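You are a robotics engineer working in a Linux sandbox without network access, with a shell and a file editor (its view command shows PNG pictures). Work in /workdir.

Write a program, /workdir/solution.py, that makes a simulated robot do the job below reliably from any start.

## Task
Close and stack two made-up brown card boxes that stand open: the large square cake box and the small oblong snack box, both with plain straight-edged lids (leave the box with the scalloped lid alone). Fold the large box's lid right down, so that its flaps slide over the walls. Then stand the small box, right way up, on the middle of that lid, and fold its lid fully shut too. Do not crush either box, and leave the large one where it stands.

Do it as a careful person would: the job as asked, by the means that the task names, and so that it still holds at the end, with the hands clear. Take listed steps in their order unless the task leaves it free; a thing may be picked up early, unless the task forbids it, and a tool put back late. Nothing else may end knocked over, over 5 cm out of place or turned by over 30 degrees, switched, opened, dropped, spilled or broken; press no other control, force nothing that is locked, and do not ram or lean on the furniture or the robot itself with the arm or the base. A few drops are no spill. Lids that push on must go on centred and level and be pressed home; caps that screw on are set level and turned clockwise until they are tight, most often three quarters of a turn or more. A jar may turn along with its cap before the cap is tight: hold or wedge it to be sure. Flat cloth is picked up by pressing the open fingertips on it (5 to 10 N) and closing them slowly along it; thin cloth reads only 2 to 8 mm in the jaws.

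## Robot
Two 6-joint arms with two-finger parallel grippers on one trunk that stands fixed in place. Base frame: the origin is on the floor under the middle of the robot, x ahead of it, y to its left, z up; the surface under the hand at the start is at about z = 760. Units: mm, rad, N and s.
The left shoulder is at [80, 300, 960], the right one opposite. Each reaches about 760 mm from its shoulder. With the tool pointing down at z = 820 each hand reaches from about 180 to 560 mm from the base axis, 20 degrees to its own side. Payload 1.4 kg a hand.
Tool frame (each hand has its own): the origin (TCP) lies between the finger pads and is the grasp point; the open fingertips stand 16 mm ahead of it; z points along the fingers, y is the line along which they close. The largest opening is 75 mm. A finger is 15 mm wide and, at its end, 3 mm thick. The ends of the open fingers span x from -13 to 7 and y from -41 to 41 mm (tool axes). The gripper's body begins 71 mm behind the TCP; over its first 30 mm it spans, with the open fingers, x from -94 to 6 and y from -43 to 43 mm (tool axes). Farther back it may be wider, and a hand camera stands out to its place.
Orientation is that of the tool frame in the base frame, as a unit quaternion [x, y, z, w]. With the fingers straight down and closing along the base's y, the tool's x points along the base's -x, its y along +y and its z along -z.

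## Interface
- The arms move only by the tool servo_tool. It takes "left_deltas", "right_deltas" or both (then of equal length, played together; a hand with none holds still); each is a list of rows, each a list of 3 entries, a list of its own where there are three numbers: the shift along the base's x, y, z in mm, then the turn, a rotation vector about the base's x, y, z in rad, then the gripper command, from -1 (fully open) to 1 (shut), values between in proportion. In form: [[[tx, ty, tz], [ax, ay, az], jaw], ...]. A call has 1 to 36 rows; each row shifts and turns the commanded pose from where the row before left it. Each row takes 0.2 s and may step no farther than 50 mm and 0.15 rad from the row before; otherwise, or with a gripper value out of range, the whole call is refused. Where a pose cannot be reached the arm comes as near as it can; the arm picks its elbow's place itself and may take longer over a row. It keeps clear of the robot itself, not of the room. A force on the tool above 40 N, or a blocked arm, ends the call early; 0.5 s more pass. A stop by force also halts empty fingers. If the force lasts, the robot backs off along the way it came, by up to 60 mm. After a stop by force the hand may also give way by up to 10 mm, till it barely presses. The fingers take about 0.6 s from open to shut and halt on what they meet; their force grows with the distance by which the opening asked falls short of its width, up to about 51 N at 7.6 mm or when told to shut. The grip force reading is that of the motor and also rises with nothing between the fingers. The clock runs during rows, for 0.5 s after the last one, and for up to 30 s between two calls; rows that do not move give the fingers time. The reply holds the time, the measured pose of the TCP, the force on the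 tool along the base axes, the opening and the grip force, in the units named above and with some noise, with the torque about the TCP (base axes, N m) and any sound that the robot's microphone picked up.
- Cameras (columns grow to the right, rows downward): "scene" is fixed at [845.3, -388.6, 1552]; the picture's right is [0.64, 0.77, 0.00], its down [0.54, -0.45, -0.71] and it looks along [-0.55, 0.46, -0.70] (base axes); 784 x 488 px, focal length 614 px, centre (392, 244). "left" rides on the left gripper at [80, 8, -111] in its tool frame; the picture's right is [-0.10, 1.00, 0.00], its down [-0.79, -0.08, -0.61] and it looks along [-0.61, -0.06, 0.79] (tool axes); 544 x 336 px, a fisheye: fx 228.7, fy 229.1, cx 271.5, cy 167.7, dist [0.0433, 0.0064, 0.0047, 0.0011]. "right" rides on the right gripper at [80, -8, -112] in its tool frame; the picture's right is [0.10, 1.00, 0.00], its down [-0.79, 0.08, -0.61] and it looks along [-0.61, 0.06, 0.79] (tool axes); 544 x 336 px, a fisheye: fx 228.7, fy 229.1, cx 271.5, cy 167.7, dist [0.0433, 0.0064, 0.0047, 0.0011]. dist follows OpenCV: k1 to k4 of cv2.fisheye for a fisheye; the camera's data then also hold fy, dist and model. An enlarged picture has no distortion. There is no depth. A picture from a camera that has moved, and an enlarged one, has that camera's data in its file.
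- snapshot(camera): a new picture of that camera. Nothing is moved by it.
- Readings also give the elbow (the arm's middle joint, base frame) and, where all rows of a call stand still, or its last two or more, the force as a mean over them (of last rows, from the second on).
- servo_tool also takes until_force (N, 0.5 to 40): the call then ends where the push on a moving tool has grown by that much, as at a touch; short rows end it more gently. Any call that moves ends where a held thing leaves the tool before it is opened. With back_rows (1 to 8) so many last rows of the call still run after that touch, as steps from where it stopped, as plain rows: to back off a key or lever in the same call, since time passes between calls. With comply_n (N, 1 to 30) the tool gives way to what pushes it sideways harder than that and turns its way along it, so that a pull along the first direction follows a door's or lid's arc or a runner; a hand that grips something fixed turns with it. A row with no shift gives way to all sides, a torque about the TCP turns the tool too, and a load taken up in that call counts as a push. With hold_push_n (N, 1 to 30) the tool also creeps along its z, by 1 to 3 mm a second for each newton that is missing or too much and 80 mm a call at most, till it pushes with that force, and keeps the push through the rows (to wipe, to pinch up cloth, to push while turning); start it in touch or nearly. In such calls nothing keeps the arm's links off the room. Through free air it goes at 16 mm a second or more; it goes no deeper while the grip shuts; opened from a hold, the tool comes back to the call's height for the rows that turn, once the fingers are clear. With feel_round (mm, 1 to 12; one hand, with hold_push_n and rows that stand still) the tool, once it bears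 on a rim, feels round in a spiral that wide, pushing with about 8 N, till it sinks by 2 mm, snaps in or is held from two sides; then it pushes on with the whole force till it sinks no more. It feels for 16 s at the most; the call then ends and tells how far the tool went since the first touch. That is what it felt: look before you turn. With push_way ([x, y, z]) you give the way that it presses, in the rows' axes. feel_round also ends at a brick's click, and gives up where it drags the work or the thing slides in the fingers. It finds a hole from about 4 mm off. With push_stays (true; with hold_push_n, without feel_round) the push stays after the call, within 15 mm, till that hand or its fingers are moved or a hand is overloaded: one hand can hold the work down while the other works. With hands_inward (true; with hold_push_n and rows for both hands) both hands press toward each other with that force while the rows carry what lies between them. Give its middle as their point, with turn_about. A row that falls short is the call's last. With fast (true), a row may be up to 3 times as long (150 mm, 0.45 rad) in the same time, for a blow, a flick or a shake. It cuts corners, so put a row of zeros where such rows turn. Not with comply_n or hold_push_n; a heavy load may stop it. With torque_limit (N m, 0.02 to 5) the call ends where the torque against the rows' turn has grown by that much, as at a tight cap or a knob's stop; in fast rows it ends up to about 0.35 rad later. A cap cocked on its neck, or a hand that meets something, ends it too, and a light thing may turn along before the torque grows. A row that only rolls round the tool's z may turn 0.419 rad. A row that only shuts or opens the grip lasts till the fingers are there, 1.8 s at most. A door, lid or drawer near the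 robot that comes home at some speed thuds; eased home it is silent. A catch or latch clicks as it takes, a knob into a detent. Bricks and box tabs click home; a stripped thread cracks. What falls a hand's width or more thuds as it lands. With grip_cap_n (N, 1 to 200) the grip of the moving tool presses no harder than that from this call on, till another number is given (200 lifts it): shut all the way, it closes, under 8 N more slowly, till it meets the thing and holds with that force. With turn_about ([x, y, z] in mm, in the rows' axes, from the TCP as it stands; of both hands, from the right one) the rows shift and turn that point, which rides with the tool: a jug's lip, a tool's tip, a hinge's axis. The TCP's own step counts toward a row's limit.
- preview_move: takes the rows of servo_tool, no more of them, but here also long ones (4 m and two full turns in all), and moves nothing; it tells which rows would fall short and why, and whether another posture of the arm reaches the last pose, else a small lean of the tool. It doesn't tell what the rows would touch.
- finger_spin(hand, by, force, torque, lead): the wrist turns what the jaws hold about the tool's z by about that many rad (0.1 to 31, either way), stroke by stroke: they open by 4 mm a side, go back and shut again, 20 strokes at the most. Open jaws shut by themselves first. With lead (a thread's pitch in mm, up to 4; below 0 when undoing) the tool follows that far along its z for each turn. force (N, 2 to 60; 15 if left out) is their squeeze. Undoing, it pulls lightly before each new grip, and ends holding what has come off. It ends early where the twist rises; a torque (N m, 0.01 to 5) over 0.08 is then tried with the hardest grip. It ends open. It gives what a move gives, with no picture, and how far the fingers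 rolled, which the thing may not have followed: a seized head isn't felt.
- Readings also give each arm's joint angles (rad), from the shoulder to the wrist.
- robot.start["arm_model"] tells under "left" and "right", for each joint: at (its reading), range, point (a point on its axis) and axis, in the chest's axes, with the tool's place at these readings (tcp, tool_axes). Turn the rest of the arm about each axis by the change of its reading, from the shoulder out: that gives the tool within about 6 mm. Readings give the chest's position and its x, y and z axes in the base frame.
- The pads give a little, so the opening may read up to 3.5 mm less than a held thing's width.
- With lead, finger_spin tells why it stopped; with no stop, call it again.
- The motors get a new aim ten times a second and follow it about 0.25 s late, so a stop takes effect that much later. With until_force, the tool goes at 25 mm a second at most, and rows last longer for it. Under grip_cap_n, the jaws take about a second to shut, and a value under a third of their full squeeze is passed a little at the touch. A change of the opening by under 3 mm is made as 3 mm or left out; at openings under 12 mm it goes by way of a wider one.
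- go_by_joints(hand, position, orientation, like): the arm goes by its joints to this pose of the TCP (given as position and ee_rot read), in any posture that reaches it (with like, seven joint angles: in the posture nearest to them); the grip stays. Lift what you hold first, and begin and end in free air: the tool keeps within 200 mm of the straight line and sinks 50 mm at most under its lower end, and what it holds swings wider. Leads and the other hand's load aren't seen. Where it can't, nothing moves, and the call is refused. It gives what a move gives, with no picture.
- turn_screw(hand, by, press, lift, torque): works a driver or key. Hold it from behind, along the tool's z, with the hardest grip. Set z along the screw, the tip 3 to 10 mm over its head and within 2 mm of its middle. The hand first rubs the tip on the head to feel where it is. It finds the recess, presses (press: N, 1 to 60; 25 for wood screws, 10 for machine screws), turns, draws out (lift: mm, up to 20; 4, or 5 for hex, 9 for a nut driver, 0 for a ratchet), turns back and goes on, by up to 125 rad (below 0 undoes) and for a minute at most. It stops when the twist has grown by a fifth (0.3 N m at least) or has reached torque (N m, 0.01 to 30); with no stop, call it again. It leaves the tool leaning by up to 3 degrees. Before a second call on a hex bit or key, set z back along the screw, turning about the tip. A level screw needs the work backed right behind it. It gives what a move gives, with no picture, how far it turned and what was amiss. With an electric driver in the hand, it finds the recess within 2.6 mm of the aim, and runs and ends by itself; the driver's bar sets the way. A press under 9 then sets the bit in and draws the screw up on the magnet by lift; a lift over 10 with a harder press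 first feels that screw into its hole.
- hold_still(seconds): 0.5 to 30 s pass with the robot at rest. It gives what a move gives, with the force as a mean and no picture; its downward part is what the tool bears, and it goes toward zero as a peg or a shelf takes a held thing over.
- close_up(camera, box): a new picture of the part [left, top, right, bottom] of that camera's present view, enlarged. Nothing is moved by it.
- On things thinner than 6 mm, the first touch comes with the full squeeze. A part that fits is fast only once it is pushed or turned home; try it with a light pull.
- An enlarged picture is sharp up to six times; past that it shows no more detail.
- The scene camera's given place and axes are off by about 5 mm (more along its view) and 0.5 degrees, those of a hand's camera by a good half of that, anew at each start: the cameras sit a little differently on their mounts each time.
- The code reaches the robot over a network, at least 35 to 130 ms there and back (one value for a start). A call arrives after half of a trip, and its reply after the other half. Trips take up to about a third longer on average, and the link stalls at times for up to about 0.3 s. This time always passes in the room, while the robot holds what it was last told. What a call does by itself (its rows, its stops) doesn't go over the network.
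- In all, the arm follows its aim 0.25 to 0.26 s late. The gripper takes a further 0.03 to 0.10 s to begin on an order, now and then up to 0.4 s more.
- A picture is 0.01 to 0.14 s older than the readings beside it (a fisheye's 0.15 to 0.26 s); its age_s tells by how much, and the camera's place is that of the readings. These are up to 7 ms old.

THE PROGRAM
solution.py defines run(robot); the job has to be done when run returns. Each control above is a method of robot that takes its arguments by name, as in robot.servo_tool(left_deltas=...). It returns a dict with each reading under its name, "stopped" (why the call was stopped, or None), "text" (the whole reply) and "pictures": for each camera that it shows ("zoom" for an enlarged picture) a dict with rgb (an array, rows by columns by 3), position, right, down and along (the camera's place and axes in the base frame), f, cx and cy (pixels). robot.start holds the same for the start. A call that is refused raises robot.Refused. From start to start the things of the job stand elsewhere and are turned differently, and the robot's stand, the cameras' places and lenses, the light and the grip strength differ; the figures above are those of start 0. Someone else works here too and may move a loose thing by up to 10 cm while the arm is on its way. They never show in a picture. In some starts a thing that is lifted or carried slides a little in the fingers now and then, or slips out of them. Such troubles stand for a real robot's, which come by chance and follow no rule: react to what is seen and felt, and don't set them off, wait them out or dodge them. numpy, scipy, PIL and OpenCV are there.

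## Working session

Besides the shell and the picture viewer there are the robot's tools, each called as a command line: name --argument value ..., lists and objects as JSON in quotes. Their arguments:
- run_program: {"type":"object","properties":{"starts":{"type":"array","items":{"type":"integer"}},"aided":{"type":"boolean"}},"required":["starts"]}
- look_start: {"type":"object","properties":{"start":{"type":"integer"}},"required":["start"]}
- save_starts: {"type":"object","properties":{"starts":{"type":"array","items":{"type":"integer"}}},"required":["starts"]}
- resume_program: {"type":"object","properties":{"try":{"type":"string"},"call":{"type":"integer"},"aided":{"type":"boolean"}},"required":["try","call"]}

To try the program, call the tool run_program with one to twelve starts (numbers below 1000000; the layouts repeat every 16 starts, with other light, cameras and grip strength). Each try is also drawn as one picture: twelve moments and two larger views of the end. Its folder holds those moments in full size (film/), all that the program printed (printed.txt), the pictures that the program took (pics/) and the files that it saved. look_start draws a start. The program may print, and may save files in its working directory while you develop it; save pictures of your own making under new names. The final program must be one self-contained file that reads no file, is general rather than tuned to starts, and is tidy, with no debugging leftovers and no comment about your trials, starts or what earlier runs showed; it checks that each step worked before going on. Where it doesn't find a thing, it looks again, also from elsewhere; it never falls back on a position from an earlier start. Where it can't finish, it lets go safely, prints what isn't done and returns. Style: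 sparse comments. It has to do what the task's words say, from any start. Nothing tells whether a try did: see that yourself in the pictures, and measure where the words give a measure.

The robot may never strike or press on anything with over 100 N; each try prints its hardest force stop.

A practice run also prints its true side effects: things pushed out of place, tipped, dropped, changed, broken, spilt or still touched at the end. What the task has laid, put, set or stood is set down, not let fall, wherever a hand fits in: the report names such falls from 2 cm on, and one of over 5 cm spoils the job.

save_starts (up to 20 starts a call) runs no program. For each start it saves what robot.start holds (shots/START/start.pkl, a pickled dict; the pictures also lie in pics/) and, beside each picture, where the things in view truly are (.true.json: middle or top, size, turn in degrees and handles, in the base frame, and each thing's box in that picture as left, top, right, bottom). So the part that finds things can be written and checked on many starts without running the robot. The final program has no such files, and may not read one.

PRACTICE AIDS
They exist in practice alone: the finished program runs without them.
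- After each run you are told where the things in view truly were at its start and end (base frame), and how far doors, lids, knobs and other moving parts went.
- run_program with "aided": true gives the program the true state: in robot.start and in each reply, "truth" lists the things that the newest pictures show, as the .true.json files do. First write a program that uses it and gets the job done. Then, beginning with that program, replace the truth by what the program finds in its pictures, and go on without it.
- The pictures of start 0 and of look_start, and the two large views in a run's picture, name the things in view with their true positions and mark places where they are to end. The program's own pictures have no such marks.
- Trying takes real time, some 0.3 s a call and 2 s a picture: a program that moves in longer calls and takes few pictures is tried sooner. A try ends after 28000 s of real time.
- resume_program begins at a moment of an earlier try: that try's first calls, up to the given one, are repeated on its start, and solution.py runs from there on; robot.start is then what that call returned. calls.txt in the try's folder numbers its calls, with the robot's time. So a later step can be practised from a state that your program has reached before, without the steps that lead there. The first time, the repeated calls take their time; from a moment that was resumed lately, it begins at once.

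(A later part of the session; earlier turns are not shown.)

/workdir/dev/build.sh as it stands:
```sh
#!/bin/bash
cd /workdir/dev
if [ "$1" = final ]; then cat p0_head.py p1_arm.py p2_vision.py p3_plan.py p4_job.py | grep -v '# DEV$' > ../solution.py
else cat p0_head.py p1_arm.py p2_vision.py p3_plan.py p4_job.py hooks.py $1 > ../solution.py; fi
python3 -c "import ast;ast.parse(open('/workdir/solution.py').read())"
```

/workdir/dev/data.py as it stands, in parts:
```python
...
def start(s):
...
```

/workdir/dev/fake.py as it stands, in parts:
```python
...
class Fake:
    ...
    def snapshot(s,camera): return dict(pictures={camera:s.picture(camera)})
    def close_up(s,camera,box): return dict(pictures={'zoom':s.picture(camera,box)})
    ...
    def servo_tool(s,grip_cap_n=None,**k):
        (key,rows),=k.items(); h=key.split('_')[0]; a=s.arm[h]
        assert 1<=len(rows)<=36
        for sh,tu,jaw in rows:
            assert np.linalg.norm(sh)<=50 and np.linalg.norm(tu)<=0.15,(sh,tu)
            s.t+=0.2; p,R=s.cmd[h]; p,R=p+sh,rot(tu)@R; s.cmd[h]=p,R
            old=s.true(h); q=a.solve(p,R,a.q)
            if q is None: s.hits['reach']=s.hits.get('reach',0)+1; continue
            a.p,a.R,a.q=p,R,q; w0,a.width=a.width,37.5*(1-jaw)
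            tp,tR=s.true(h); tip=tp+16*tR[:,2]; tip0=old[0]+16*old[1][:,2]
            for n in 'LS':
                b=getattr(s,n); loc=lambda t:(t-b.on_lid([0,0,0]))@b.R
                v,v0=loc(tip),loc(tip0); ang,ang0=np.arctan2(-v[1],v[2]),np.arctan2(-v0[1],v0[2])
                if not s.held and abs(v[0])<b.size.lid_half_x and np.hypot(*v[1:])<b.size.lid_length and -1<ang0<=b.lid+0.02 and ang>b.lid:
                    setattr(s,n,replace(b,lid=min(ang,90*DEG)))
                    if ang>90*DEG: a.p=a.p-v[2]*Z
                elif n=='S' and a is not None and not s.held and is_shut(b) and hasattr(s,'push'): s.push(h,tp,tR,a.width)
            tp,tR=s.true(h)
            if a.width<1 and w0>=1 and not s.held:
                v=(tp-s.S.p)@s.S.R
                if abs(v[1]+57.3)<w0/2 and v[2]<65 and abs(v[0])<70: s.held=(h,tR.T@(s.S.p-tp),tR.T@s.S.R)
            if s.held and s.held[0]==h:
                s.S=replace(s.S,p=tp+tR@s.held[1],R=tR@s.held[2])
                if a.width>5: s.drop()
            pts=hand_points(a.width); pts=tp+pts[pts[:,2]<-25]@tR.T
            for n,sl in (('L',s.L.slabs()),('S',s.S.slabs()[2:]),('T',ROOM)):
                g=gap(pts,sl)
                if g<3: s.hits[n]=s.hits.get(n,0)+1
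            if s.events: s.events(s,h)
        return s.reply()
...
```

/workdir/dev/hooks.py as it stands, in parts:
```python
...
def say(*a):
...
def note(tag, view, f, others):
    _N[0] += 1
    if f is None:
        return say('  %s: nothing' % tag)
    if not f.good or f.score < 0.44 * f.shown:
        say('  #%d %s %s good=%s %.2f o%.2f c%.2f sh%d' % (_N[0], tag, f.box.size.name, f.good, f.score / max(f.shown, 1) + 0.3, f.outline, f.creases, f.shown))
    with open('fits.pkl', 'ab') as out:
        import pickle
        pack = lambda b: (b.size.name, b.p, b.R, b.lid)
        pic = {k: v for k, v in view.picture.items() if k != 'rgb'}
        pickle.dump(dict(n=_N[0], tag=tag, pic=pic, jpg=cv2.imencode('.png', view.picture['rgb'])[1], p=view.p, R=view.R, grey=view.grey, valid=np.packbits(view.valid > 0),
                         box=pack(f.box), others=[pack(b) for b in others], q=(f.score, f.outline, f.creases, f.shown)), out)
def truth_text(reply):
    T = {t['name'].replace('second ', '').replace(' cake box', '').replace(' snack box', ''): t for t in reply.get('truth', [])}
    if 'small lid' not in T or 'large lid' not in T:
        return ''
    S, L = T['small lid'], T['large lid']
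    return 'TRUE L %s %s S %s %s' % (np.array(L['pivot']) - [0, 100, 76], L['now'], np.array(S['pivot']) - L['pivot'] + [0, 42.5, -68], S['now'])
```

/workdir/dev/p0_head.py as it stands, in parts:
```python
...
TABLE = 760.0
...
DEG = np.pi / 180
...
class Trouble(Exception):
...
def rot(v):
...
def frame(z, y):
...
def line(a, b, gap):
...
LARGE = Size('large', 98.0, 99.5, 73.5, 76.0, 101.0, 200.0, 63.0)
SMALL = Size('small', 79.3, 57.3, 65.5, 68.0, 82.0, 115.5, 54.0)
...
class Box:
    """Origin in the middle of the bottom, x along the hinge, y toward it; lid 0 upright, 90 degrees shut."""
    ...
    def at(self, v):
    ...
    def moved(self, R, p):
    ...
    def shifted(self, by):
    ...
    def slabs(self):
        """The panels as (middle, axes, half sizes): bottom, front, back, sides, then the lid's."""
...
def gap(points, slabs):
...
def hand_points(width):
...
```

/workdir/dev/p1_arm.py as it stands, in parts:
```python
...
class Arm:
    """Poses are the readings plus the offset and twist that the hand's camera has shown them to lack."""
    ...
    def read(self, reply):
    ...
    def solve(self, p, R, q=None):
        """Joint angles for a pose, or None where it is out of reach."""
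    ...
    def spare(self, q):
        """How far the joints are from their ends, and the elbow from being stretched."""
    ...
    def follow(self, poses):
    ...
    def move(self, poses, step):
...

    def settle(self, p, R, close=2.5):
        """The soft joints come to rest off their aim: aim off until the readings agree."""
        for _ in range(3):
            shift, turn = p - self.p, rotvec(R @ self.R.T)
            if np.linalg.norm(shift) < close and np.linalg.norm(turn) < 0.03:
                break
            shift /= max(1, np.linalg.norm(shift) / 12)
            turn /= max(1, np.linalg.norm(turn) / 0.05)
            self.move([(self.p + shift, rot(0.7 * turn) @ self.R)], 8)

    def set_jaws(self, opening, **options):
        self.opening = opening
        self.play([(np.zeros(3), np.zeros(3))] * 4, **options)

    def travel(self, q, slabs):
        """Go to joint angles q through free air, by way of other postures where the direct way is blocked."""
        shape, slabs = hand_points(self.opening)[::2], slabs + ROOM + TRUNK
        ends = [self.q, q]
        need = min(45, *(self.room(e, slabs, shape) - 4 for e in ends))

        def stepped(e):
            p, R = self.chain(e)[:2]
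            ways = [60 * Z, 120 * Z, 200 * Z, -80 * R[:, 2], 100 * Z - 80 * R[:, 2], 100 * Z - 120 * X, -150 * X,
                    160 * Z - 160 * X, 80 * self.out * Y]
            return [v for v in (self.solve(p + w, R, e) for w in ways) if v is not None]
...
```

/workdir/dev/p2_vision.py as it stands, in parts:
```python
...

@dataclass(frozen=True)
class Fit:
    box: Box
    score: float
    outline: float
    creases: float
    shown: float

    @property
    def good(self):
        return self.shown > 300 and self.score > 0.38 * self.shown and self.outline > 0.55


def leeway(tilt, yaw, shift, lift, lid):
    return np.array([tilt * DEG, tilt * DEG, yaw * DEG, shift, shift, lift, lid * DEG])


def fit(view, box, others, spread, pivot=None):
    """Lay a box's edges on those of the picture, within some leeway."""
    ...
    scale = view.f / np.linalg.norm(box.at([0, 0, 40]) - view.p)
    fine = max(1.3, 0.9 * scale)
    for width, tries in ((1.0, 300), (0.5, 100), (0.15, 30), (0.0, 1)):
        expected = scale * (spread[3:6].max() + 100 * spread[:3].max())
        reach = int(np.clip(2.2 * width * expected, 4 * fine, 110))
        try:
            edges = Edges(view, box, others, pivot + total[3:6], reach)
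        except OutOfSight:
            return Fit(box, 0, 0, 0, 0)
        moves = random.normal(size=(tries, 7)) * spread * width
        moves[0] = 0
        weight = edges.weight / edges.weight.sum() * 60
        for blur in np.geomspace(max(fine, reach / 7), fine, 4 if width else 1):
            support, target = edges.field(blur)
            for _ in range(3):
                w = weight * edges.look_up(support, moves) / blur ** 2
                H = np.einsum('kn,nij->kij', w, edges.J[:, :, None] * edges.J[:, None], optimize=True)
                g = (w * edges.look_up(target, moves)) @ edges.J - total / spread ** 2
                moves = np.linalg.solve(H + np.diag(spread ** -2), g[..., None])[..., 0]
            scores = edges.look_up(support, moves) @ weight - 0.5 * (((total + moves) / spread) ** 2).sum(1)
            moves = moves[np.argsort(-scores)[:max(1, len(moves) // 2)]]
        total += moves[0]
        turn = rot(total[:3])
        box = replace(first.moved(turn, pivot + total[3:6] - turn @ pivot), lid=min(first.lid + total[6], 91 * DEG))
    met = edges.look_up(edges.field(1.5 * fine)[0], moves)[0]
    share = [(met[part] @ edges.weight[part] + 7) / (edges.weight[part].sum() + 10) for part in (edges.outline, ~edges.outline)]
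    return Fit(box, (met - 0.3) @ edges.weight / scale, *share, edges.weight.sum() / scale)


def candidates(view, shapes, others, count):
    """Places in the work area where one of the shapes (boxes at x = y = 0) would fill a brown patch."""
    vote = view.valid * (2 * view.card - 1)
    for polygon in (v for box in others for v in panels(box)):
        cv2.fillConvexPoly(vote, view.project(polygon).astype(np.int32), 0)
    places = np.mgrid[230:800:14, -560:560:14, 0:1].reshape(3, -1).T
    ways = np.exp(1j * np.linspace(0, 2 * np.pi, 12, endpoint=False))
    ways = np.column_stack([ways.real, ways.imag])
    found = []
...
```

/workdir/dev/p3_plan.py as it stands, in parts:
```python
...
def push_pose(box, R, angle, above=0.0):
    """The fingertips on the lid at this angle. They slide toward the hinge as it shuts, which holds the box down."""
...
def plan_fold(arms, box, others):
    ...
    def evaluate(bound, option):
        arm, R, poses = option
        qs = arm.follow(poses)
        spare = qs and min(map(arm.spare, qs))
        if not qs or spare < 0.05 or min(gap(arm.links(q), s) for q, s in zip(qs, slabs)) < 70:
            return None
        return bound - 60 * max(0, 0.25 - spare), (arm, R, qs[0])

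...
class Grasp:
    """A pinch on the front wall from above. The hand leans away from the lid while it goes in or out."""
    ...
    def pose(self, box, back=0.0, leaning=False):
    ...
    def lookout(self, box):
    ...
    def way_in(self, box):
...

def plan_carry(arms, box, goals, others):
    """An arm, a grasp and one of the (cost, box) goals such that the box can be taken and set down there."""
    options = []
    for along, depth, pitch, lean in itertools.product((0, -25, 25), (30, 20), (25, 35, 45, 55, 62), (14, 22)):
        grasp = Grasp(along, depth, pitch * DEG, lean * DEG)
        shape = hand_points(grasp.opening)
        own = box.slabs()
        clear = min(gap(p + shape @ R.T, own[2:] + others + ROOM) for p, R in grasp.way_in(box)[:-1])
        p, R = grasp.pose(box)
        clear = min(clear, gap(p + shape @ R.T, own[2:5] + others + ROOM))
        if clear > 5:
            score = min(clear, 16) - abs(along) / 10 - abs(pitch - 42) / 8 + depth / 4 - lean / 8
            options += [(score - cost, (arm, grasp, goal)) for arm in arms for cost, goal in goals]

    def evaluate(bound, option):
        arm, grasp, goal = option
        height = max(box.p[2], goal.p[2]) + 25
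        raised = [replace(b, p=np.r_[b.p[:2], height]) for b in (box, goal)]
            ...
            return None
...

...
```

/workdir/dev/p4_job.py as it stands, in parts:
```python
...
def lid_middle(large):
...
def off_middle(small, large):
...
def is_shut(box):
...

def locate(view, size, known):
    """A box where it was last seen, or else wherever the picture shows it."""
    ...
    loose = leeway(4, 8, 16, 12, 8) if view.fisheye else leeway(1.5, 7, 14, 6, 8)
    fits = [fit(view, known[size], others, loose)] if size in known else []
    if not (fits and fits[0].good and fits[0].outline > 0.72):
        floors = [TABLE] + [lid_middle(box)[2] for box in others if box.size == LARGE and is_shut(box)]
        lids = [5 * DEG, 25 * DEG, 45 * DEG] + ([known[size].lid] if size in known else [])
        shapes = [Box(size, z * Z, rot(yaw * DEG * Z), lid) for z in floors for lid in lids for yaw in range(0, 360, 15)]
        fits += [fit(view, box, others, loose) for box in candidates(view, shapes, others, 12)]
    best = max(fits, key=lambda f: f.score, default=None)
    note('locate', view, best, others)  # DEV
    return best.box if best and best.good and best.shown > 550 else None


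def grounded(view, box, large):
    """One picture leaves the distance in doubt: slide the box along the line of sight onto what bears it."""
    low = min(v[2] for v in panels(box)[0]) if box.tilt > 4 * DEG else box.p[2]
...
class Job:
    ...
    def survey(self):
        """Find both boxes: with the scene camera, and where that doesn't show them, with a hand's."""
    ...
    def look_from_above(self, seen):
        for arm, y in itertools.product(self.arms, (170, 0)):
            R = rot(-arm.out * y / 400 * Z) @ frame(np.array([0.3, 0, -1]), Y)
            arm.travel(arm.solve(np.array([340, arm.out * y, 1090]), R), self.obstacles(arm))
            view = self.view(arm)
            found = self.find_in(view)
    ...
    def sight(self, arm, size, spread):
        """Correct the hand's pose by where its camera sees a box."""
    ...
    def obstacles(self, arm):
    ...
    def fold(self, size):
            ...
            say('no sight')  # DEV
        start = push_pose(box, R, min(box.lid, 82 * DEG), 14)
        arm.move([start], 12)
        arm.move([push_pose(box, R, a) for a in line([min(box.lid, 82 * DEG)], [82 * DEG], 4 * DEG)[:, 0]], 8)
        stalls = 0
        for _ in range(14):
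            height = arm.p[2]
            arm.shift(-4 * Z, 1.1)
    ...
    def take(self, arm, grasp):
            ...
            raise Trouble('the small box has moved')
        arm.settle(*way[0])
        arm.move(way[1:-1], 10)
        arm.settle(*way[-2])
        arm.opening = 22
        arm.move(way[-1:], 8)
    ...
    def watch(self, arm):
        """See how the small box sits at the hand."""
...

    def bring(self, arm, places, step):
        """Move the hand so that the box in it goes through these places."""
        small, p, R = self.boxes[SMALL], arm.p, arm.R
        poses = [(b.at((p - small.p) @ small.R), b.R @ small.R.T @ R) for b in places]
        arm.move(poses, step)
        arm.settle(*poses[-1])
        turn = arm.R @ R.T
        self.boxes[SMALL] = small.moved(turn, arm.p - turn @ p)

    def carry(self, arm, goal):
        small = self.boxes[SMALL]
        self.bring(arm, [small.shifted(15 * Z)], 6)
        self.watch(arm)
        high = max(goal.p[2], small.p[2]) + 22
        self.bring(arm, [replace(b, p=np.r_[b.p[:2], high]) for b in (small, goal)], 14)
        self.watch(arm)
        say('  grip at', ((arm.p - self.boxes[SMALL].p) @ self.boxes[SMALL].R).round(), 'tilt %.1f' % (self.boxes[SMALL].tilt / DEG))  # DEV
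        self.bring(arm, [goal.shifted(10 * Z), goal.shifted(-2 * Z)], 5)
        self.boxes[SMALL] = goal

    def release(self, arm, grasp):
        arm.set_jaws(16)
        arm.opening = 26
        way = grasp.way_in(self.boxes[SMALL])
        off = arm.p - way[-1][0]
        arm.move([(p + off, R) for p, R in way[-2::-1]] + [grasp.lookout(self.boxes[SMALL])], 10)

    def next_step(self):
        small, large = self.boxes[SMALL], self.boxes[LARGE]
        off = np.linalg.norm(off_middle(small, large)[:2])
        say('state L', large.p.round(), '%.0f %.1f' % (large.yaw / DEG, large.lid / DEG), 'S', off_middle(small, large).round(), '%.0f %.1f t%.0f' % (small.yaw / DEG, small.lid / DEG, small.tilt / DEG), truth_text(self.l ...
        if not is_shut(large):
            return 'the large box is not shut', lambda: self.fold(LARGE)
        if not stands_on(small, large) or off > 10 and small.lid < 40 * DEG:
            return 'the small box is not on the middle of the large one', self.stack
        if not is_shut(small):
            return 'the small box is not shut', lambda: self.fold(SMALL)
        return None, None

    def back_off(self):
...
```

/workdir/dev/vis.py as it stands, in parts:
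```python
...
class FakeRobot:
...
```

View /workdir/v.png

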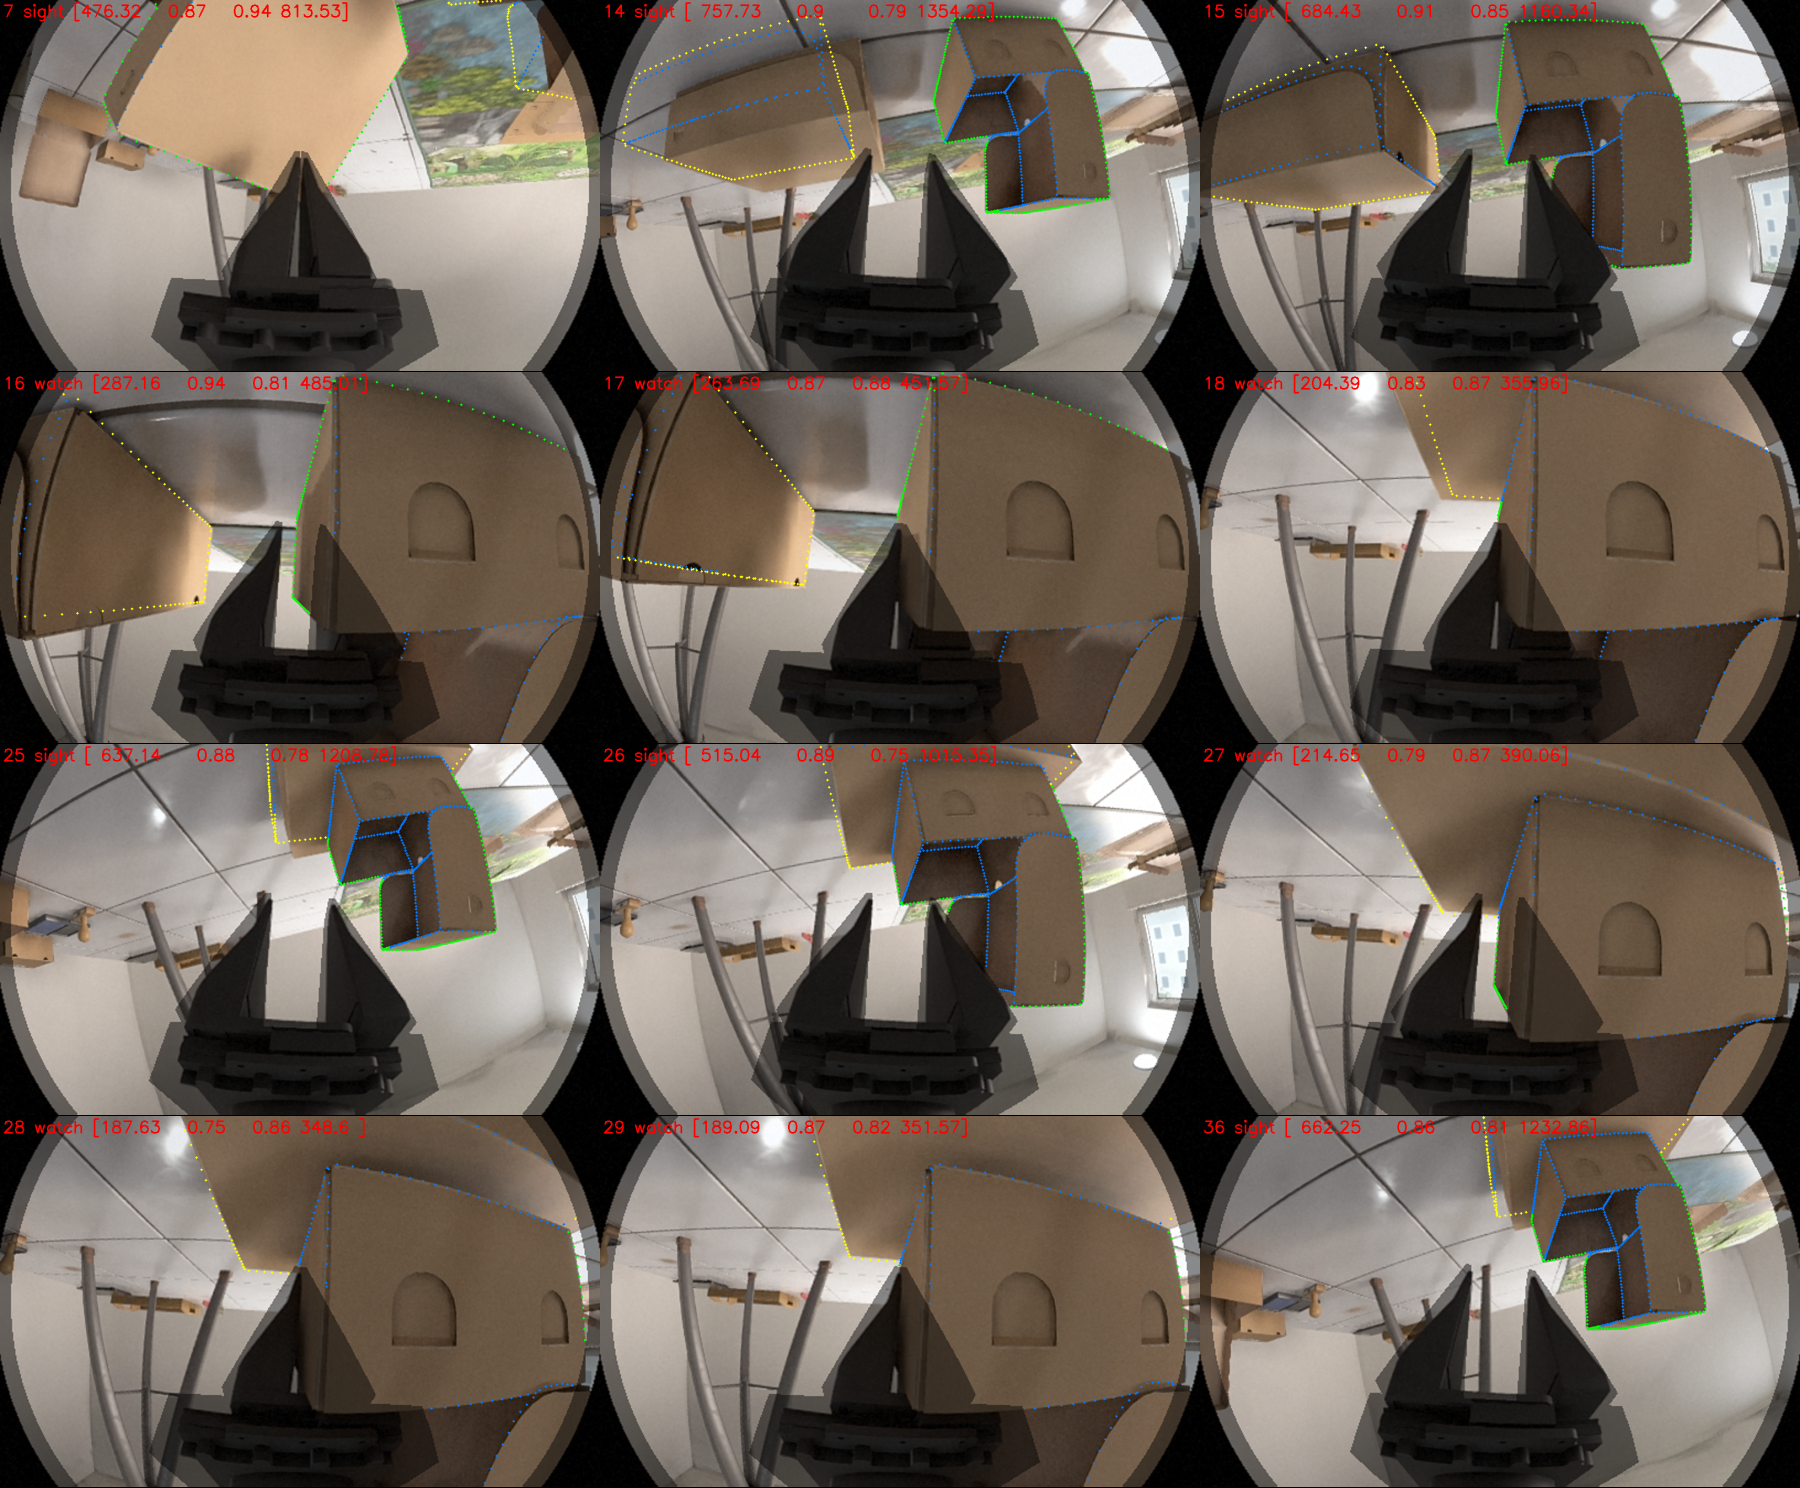

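```bash
cd /workdir/dev; cat > x_trace.py <<'E'

_play = Arm.play
_k = [0]
def _traced(self, rows, **o):
    _play(self, rows, **o)
    if self.p[2] < 945 and self.opening != 2:
        r = self.robot.close_up(camera='scene', box=ZB) if ZB else self.robot.snapshot(camera='scene')
        T = {t['name'].replace('second ', '').replace(' cake box', '').replace(' snack box', ''): t for t in r.get('truth', [])}
        _k[0] += 1
        f = lambda n: '%s ax%s %s' % ([int(v) for v in T[n]['pivot']], T[n]['axis'][1:], T[n]['now']) if n in T else ''
        say(_k[0], len(rows), 'cmd', sum(r[0] for r in rows).round(), 'p', self.p.round(), 'ty', self.R[:, 1].round(2), 'w', self.width, 'S', f('small lid'), 'L', f('large lid'))
Arm.play = _traced
ZB = [170, 200, 426, 360]
def run(robot):
    job = Job(robot)
    job.boxes = {LARGE: Box(LARGE, np.array([513., -219, 761]), np.eye(3), 90 * DEG), SMALL: Box(SMALL, np.array([503., -212, 837]), np.eye(3), 15 * DEG)}
    job.survey()
    job.next_step()[1]()
E
./build.sh x_trace.py
```

```text
(no output)
```

resume_program --try "013_start13" --call 59 --aided true

```text
start 13: the program ran to its end; ended at 146 s after 52 calls; force stops 0; side effects: none; picture: runs/014_start13/film.png
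truly, at the start (base frame, mm): second large cake box lid middle [517.0, -156.0, 920.0], turned to 34.4 degrees (shut 90.0, open -30.0); small snack box middle [500.0, 40.0, 760.0], turned 0.0 degrees; top of the cake box stack top [517.0, -154.0, 920.0], turned 0.0 degrees; second small snack box lid middle [500.0, 84.0, 884.0], turned to 14.0 degrees (shut 90.0, open -30.0); second large cake box left front flap middle [424.0, -263.0, 799.0], turned to 89.7 degrees (shut 0.0, open 90.0); second large cake box left lid flap middle [418.0, -228.0, 972.0], turned to 89.3 degrees (shut 0.0, open 90.0); second large cake box left skirt middle [417.0, -182.0, 901.0], turned to 89.3 degrees (shut 0.0, open 90.0); second large cake box left wall middle [422.0, -200.0, 797.0], turned to 89.3 degrees (shut 0.0, open 90.0); second large cake box left back flap middle [424.0, -128.0, 796.0], turned to 89.7 degrees (shut 0.0, open 90.0); second large cake box front wall middle [519.0, -299.0, 799.0], turned to 89.3 degrees (shut 0.0, open 90.0); second large cake box front skirt middle [516.0, -237.0, 986.0], turned to 89.3 degrees (shut 0.0, open 90.0); second small snack box left skirt middle [418.0, 57.0, 878.0], turned to 89.3 degrees (shut 0.0, open 90.0); second small snack box back wall middle [500.0, 97.0, 794.0], turned to 89.3 degrees (shut 0.0, open 90.0); second small snack box left back flap middle [423.0, 72.0, 792.0], turned to 89.6 degrees (shut 0.0, open 90.0); second small snack box left lid flap middle [420.0, 49.0, 920.0], turned to 89.3 degrees (shut 0.0, open 90.0); large cake box middle [520.0, -200.0, 762.0], turned 0.0 degrees
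truly, at the end (base frame, mm): second large cake box lid middle [524.0, -202.0, 837.0], turned to 90.0 degrees (shut 90.0, open -30.0); small snack box middle [532.0, -206.0, 838.0], turned 1.0 degrees; second small snack box lid middle [531.0, -167.0, 962.0], turned to 15.4 degrees (shut 90.0, open -30.0); second small snack box left lid flap middle [451.0, -205.0, 996.0], turned to 89.3 degrees (shut 0.0, open 90.0); second small snack box left front flap middle [455.0, -238.0, 871.0], turned to 89.6 degrees (shut 0.0, open 90.0); second large cake box left lid flap middle [425.0, -286.0, 804.0], turned to 89.3 degrees (shut 0.0, open 90.0); second small snack box left skirt middle [449.0, -194.0, 954.0], turned to 89.3 degrees (shut 0.0, open 90.0); second large cake box left front flap middle [428.0, -264.0, 799.0], turned to 89.7 degrees (shut 0.0, open 90.0); second small snack box left wall middle [453.0, -208.0, 871.0], turned to 89.3 degrees (shut 0.0, open 90.0); second small snack box front wall middle [532.0, -264.0, 869.0], turned to 89.3 degrees (shut 0.0, open 90.0); second small snack box front skirt middle [532.0, -209.0, 1010.0], turned to 89.3 degrees (shut 0.0, open 90.0); second small snack box left back flap middle [454.0, -176.0, 870.0], turned to 89.6 degrees (shut 0.0, open 90.0); second large cake box left skirt middle [423.0, -202.0, 805.0], turned to 89.3 degrees (shut 0.0, open 90.0); second large cake box front skirt middle [524.0, -301.0, 803.0], turned to 89.3 degrees (shut 0.0, open 90.0); second large cake box left wall middle [427.0, -200.0, 799.0], turned to 89.5 degrees (shut 0.0, open 90.0); second large cake box front wall middle [524.0, -299.0, 797.0], turned to 89.6 degrees (shut 0.0, open 90.0)
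truly, parts that move: second large cake box lid turns from 90 (shut) to -30 (open) degrees: 34.4 at the start, 34.4 to 90 on the way, 90 at the end; second small snack box lid turns from 90 (shut) to -30 (open) degrees: 14 at the start, 14 to 15.9 on the way, 15.4 at the end; second large cake box left front flap turns from 0 (shut) to 90 (open) degrees: 89.7 at the start, 89.7 to 89.7 on the way, 89.7 at the end; second large cake box left lid flap turns from 0 (shut) to 90 (open) degrees: 89.3 at the start, 89.3 to 89.3 on the way, 89.3 at the end; second large cake box left skirt turns from 0 (shut) to 90 (open) degrees: 89.3 at the start, 89.3 to 89.3 on the way, 89.3 at the end; second large cake box left wall turns from 0 (shut) to 90 (open) degrees: 89.3 at the start, 89.3 to 89.5 on the way, 89.5 at the end; second large cake box left back flap turns from 0 (shut) to 90 (open) degrees: 89.7 at the start, 89.7 to 89.7 on the way, 89.7 at the end; second large cake box front wall turns from 0 (shut) to 90 (open) degrees: 89.3 at the start, 89.3 to 89.6 on the way, 89.6 at the end
state L [ 513 -219 761] -0 90.1 S [-11  6 -0] 1 14.9 t1 TRUE L [ 524. -203.  763.] 89.8 S [-8.   6.5  0. ] 15.6
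stack right 0 30 45 14 yaw -0
  bias [-18 -14 -9] [ 3.6 4.3 -5 ]
  bias [-18 -18 -11] [ 3.1 4.7 -4.8]
1 12 cmd [ 74 21 -74] p [ 498 -273 869] ty [-0  0.97 0.26] w 34.3 S [516, -139, 907] ax[0.02, 0.0] 15.6 L [524, -103, 839] ax[0.0, 0.0] 89.8
2 1 cmd [5 1 3] p [ 504 -271 873] ty [-0  0.97 0.26] w 34.3 S [516, -139, 907] ax[0.02, 0.0] 15.6 L [524, -103, 839] ax[0.0, 0.0] 89.8
3 5 cmd [-1 -0 -1] p [ 506 -271 871] ty [-0.01 1  0.02] w 22.1 S [516, -139, 907] ax[0.02, 0.0] 15.6 L [524, -103, 839] ax[0.0, 0.0] 89.8
  grip at [ 4 -60 32]
4 4 cmd [0 0 0] p [ 506 -270 871] ty [-0.01 1  0.01] w 0.3 S [515, -142, 907] ax[0.03, 0.0] 15.4 L [524, -103, 839] ax[0.0, 0.0] 89.9
5 3 cmd [ 0 0 15] p [ 504 -271 876] ty [-0.01 1  0.01] w 0.3 S [513, -140, 908] ax[0.03, -0.02] 15.7 L [524, -103, 839] ax[0.0, 0.0] 89.9
6 2 cmd [ 3 1 10] p [ 504 -271 884] ty [-0.01 1  0.01] w 0.3 S [513, -140, 915] ax[0.03, -0.02] 15.7 L [524, -103, 839] ax[0.0, 0.0] 89.9
7 1 cmd [2 0 2] p [ 505 -270 885] ty [-0.01 1  0.01] w 0.3 S [514, -140, 917] ax[0.03, -0.01] 15.7 L [524, -103, 839] ax[0.0, 0.0] 89.9
8 3 cmd [11 -9 10] p [ 519 -276 904] ty [-0  1  0.02] w 0.3 S [526, -143, 937] ax[0.03, 0.07] 15.7 L [524, -103, 839] ax[0.0, 0.0] 89.9
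9 2 cmd [-2 -3 -9] p [ 520 -279 900] ty [-0  1  0.02] w 0.3 S [527, -146, 933] ax[0.03, 0.07] 15.7 L [524, -103, 839] ax[0.0, 0.0] 89.9
10 1 cmd [-3 0 -5] p [ 518 -280 897] ty [-0  1  0.02] w 0.3 S [526, -147, 930] ax[0.03, 0.06] 15.7 L [524, -103, 839] ax[0.0, 0.0] 89.9
11 1 cmd [-2 1 -2] p [ 516 -279 894] ty [-0.01 1  0.02] w 0.3 S [523, -148, 927] ax[0.03, 0.05] 15.7 L [524, -103, 839] ax[0.0, 0.0] 89.9
  grip at [ 4 -59 33] tilt 0.7
12 6 cmd [ 1 -0 -26] p [ 517 -280 874] ty [-0  1  0.02] w 0.3 S [524, -149, 909] ax[0.03, 0.05] 15.7 L [523, -102, 839] ax[0.0, 0.01] 89.9
13 1 cmd [-0 1 -7] p [ 517 -280 871] ty [-0  1  0.02] w 0.3 S [526, -149, 907] ax[0.03, 0.03] 15.8 L [523, -102, 838] ax[0.0, 0.01] 89.9
14 1 cmd [-1 0 -4] p [ 518 -279 870] ty [-0  1  0.02] w 0.3 S [527, -149, 906] ax[0.03, 0.01] 15.7 L [523, -102, 839] ax[0.0, 0.01] 89.9
15 1 cmd [-2 -0 -3] p [ 519 -280 870] ty [-0  1  0.02] w 0.3 S [528, -150, 907] ax[0.03, 0.0] 15.7 L [524, -103, 839] ax[0.0, 0.0] 89.9
16 4 cmd [0 0 0] p [ 519 -280 865] ty [-0  1  0.02] w 16.2 S [529, -150, 907] ax[0.03, 0.0] 15.6 L [524, -103, 839] ax[0.0, 0.0] 90.0
```

```bash
cd /workdir/dev
cat > t5.py <<'E'
from vis import *
S=Box(SMALL,np.array([0,0,0.]),np.eye(3),14*DEG); sl=S.slabs()
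for pitch in (35,45,55,62):
  for along in (0,-25):
    out='p%d a%d:'%(pitch,along)
    for depth in (30,25,20,15):
        g=Grasp(along,depth,pitch*DEG,14*DEG); p,R=g.pose(S)
        out+=' | d%d lid %.0f/%.0f walls %.0f'%(depth,gap(p+hand_points(0)@R.T,sl[5:]),gap(p+hand_points(22)@R.T,sl[5:]),gap(p+hand_points(22)@R.T,sl[2:5]))
        out+=' way %.0f'%min(gap(p+hand_points(34)@R.T,sl[2:]) for p,R in g.way_in(S)[:-1])
    print(out)
E
python3 t5.py
```

```text
p35 a0: | d30 lid 3/3 walls 32 way 21 | d25 lid 0/0 walls 34 way 20 | d20 lid 1/1 walls 36 way 19 | d15 lid 1/1 walls 39 way 17
p35 a-25: | d30 lid 3/3 walls 20 way 21 | d25 lid 0/0 walls 23 way 20 | d20 lid 1/1 walls 26 way 19 | d15 lid 1/1 walls 29 way 17
p45 a0: | d30 lid 1/1 walls 29 way 21 | d25 lid 3/3 walls 32 way 20 | d20 lid 0/0 walls 35 way 19 | d15 lid 1/1 walls 36 way 17
p45 a-25: | d30 lid 1/1 walls 10 way 12 | d25 lid 3/3 walls 14 way 16 | d20 lid 0/0 walls 18 way 19 | d15 lid 1/1 walls 21 way 17
p55 a0: | d30 lid 2/2 walls 15 way 16 | d25 lid 1/1 walls 19 way 20 | d20 lid 0/0 walls 24 way 19 | d15 lid 1/1 walls 27 way 17
p55 a-25: | d30 lid 2/2 walls 3 way 2 | d25 lid 1/1 walls 4 way 6 | d20 lid 0/0 walls 8 way 11 | d15 lid 1/1 walls 12 way 15
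p62 a0: | d30 lid 5/5 walls 5 way 6 | d25 lid 1/1 walls 9 way 11 | d20 lid 1/1 walls 14 way 15 | d15 lid 1/1 walls 19 way 17
p62 a-25: | d30 lid 2/2 walls 0 way 0 | d25 lid 1/1 walls 0 way 0 | d20 lid 1/1 walls 1 way 4 | d15 lid 1/1 walls 6 way 9
```

```bash
cd /workdir/dev; python3 - <<'E'
s=open('p4_job.py').read()
i=s.index("        arm.settle(*way[0])"); j=s.index("        arm.opening = 22")
s=s[:i]+'''        for pose in way[1:-1]:
            arm.move([pose], 10)
'''+s[j:]
i=s.index("    def bring("); j=s.index("    def next_step")
s=s[:i]+'''    def bring(self, arm, places, step):
        """Move the hand so that the box in it goes through these places."""
        small, p, R = self.boxes[SMALL], arm.p, arm.R
        arm.move([(b.at((p - small.p) @ small.R), b.R @ small.R.T @ R) for b in places], step)
        self.ride_along(arm, p, R)

    def ride_along(self, arm, p, R):
        turn = arm.R @ R.T
        self.boxes[SMALL] = self.boxes[SMALL].moved(turn, arm.p - turn @ p)

    def carry(self, arm, goal):
        small = self.boxes[SMALL]
        self.bring(arm, [small.shifted(20 * Z)], 6)
        self.watch(arm)
        way = landing(small, goal)
        self.bring(arm, [replace(small, p=np.r_[small.p[:2], way[0].p[2]]), way[0]], 14)
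        for place in way[1:3]:
            self.watch(arm)
            p, R = arm.p, arm.R
            if not self.sight(arm, LARGE, leeway(2.5, 2, 7, 4, 0.3)):
                say('no sight')  # DEV
            self.ride_along(arm, p, R)
            say('  at', off_middle(self.boxes[SMALL], self.boxes[LARGE]).round(), truth_text(self.last))  # DEV
            self.bring(arm, [place], 8)
        self.bring(arm, way[3:], 3)
        if self.boxes[SMALL].p[2] > goal.p[2] + 4:
            self.bring(arm, way[3:], 3)
        say('  at', off_middle(self.boxes[SMALL], self.boxes[LARGE]).round(), 'tilt %.1f' % (self.boxes[SMALL].tilt / DEG))  # DEV
        self.boxes[SMALL] = replace(goal, p=np.r_[self.boxes[SMALL].p[:2], goal.p[2]])

    def release(self, arm, grasp):
        small = self.boxes[SMALL]
        arm.set_jaws(16)
        arm.opening = 26
        way = grasp.way_in(small)
        arm.move([(arm.p + 6 * Z, way[-2][1])], 8)
        arm.move(way[-3::-1] + [grasp.lookout(small)], 10)

'''+s[j:]
s=s.replace('''        arm.move([push_pose(box, R, a) for a in line([min(box.lid, 82 * DEG)], [82 * DEG], 4 * DEG)[:, 0]], 8)
''','''        arm.move([push_pose(box, R, a) for a in line([min(box.lid, 80 * DEG)], [80 * DEG], 3 * DEG)[:, 0]], 8)
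''').replace("push_pose(box, R, min(box.lid, 82 * DEG), 14)","push_pose(box, R, min(box.lid, 80 * DEG), 14)").replace("for _ in range(14):\n            height","for _ in range(16):\n            height")
s=s.replace("def locate(","def locate(",1)
open('p4_job.py','w').write(s)
s=open('p3_plan.py').read()
s=s.replace('''def plan_carry(''','''def landing(box, goal):
    """The last stretch, in stages all one way so that the joints' friction stays the same.

    It begins on the robot's side, from where the hand's camera sees the near edge of the lid.
    """
    side = np.clip((box.p - goal.p) @ goal.R[:, 1], -25, 25)
    stages = [[-62, side, 28], [-30, 0.5 * side, 18], [-3, 0.05 * side, 8], [0, 0, -3]]
    return [goal.shifted(goal.R @ stage) for stage in stages]


def plan_carry(''')
i=s.index("        height = max(box.p[2]"); j=s.index("        qs = arm.follow(poses)",i)
s=s[:i]+'''        over = landing(box, goal)[0]
        raised = replace(box, p=np.r_[box.p[:2], over.p[2]])
        poses = [grasp.lookout(box), grasp.pose(box, grasp.standoff, True)]
        poses += [grasp.pose(b) for b in (box, raised, over, goal)] + [grasp.lookout(goal)]
'''+s[j:]
s=s.replace("(30, 20), (25, 35","(28, 20), (25, 35")
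open('p3_plan.py','w').write(s)
s=open('p1_arm.py').read()
i=s.index("    def settle("); j=s.index("    def set_jaws")
open('p1_arm.py','w').write(s[:i]+s[j:])
s=open('hooks.py').read()
s=s.replace("if not f.good or f.score < 0.44 * f.shown:","if f.score < 0.44 * f.shown or not f.good and tag != 'locate':")
s=s.replace("'TRUE L %s %s S %s %s' % (np.array(L['pivot']) - [0, 100, 76], L['now'], np.array(S['pivot']) - L['pivot'] + [0, 42.5, -68], S['now'])","'TRUE %s %s S %s %s' % ((np.array(L['pivot']) - [0, 100, 76]).astype(int)[:2], L['now'], (np.array(S['pivot']) - L['pivot'] + [0, 43, -68]).astype(int), S['now'])")
open('hooks.py','w').write(s)
E
./build.sh; python3 fake.py 13 | tail -12
```

```text
  grip at [ 1 -58 38]
  bias [ 8 14 -5] [-2.7 -1.2 0 ]
  at [-63 25 27] 
  #21 sight large good=False 0.98 o0.98 c0.93 sh263
no sight
  at [-30 12 18] 
  at [ 0 -0 -3] tilt 0.1
state L [ 518 -193 761] 0 90.1 S [1 0 0] 0 14.3 t0 
fold small right [ 0.66 -0.38 -0.64]
  bias [10 11 -4] [-1.1 -0.9 0.4]
  tip over lid 0 4
  #30 locate small good=False 0.60 o0.95 c0.46 sh748Traceback (most recent call last):
  File "/workdir/dev/fake.py", line 92, in <module>
    f=Fake(int(n.rstrip('b')),blind=n.endswith('b')); t=time.time(); run(f); print(f.report(),'%.0fs'%(time.time()-t))
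                                                                     ~~~^^^
  File "/workdir/solution.py", line 948, in run
    job.survey()
    ~~~~~~~~~~^^
  File "/workdir/solution.py", line 741, in survey
    self.look_from_above(seen)
    ~~~~~~~~~~~~~~~~~~~~^^^^^^
  File "/workdir/solution.py", line 746, in look_from_above
    arm.travel(arm.solve(np.array([340, arm.out * y, 1090]), R), self.obstacles(arm))
    ~~~~~~~~~~^^^^^^^^^^^^^^^^^^^^^^^^^^^^^^^^^^^^^^^^^^^^^^^^^^^^^^^^^^^^^^^^^^^^^^^
  File "/workdir/solution.py", line 246, in travel
    need = min(45, *(self.room(e, slabs, shape) - 4 for e in ends))
  File "/workdir/solution.py", line 246, in <genexpr>
    need = min(45, *(self.room(e, slabs, shape) - 4 for e in ends))
                     ~~~~~~~~~^^^^^^^^^^^^^^^^^
  File "/workdir/solution.py", line 214, in room
    p, R = self.chain(q)[:2]
           ~~~~~~~~~~^^^
  File "/workdir/solution.py", line 170, in chain
    for i, (p, a, d) in enumerate(zip(self.points, self.axes, q - self.q0)):
                                                              ~~^~~~~~~~~
TypeError: unsupported operand type(s) for -: 'NoneType' and 'float'
```

```bash
cd /workdir/dev; cat > t6.py <<'E'
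from vis import *
st,c=start(0); arm=Arm(FakeRobot(st),'right')
for x,y,h in ((340,-170,0.42),(340,0,0),(340,-30,0.5),(300,-60,0.6),(420,-300,1.1),(500,-330,1.3),(330,-330,0.6),(400,100,0.5)):
    out=''
    for pitch in (0.2,0.3,0.5,0.7):
        R=rot(h*Z)@frame(np.array([pitch,0,-1]),Y)
        q=arm.solve(np.array([x,y,1090.]),R); out+=' %s'%('--' if q is None else '%.2f'%arm.spare(q))
    print(x,y,h,out)
print(arm.lo,arm.hi)
E
python3 t6.py
```

```text
340 -170 0.42  -- 0.04 0.26 0.44
340 0 0  -- -- -- 0.12
340 -30 0.5  -- -- 0.19 0.42
300 -60 0.6  -- 0.00 0.25 0.44
420 -300 1.1  -- -- -- --
500 -330 1.3  -- -- -- --
330 -330 0.6  -- -- 0.11 0.22
400 100 0.5  -- -- -- --
[-2.58 -1.54  0.03 -1.54  0.03 -2.06] [3.02 2.06 3.05 1.54 3.11 2.06]
```

```bash
cd /workdir/dev; python3 - <<'E'
s=open('p4_job.py').read()
s=s.replace('''        for arm, y in itertools.product(self.arms, (170, 0)):
            R = rot(-arm.out * y / 400 * Z) @ frame(np.array([0.3, 0, -1]), Y)
            arm.travel(arm.solve(np.array([340, arm.out * y, 1090]), R), self.obstacles(arm))
''','''        for (x, y, heading), arm in itertools.product([(330, 170, 0.42), (280, 50, 0.3)], self.arms):
            R = rot(-arm.out * heading * Z) @ frame(np.array([0.5, 0, -1]), Y)
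            arm.travel(arm.solve(np.array([x, arm.out * y, 1090]), R), self.obstacles(arm))
''')
i=s.index("    fits = [fit(view, known[size]"); j=s.index("def grounded")
s=s[:i]+'''    fits = [fit(view, known[size], others, loose)] if size in known else []
    if not (fits and fits[0].good and fits[0].outline > 0.72):
        floors = [TABLE] + [lid_middle(box)[2] for box in others if box.size == LARGE and is_shut(box)]
        lids = [5 * DEG, 25 * DEG, 45 * DEG] + ([known[size].lid] if fits else [])
        shapes = [Box(size, z * Z, rot(yaw * DEG * Z), lid) for z in floors for lid in lids for yaw in range(0, 360, 15)]
        fits += [fit(view, box, others, loose) for box in candidates(view, shapes, others, 12)]
        fits = [f for f in fits if f.support > 0.7]
    best = max(fits, key=lambda f: (f.support - 0.3) * f.shown, default=None)
    note('locate', view, best, others)  # DEV
    return best.box if best and best.good and best.shown > 550 else None


'''+s[j:]
open('p4_job.py','w').write(s)
s=open('p2_vision.py').read()
i=s.index("@dataclass(frozen=True)\nclass Fit"); j=s.index("def leeway")
s=s[:i]+'''@dataclass(frozen=True)
class Fit:
    """The share of all edges and of the outline that the picture bears out, and how much edge is in sight."""
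    box: Box
    support: float
    outline: float
    shown: float

    @property
    def good(self):
        return self.shown > 120 and self.support > 0.57 and self.outline > 0.55


'''+s[j:]
s=s.replace("return Fit(box, 0, 0, 0, 0)","return Fit(box, 0, 0, 0)")
i=s.index("    share = [(met"); j=s.index("def candidates")
s=s[:i]+'''    weight, outer = edges.weight / scale, edges.outline
    return Fit(box, met @ weight / weight.sum(), (met[outer] @ weight[outer] + 15) / (weight[outer].sum() + 20), weight.sum())


'''+s[j:]
open('p2_vision.py','w').write(s)
s=open('p1_arm.py').read()
s=s.replace('''        shape, slabs = hand_points(self.opening)[::2]''','''        if q is None:
            raise Trouble('a place is out of the %s arm\\'s reach' % self.side)
        shape, slabs = hand_points(self.opening)[::2]''')
open('p1_arm.py','w').write(s)
s=open('hooks.py').read()
s=s.replace("if f.score < 0.44 * f.shown or","if f.support < 0.72 or").replace("c%.2f sh%d","sh%d").replace("f.score / max(f.shown, 1) + 0.3, f.outline, f.creases, f.shown","f.support, f.outline, f.shown").replace("q=(f.score, f.outline, f.creases, f.shown)","q=(f.support, f.outline, f.shown)")
open('hooks.py','w').write(s)
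E
./build.sh; python3 fake.py 13 4b | grep -v '#\|nothing' | tail -16
```

```text
state L [ 562 -112 761] 0 91.0 S [-25 238 -76] 0 14.1 t1 
stack right 0 28 45 14 yaw 0
  bias [-1 -7 -2] [-3 -0.6 0.3]
  bias [-2 -7 -3] [-2.9 -0.6 0.4]
  grip at [ -1 -57 36]
  bias [ 2 -6 -8] [-2.1 -1.1 0.1]
  at [-57 27 24] 
  bias [-6 -6 -8] [-2.2 -2  0.9]
  at [-38 13 18] 
  at [ 0 0 -3] tilt 0.0
state L [ 566 -114 761] 0 91.0 S [ 5 -1 0] -1 13.9 t1 
fold small left [ 0.38 -0.66 -0.64]
  bias [ -5 -12 -0] [-1.5 -0.7 1.1]
  tip over lid -4 5
state L [ 555 -119 761] 0 91.0 S [ 4 -1 0] -1 90.1 t2 
END L 90.0 S 90.0 off [ 8. -0. 76.] yaw -1 t 103 calls 74 hits {'S': 51} 13s
```

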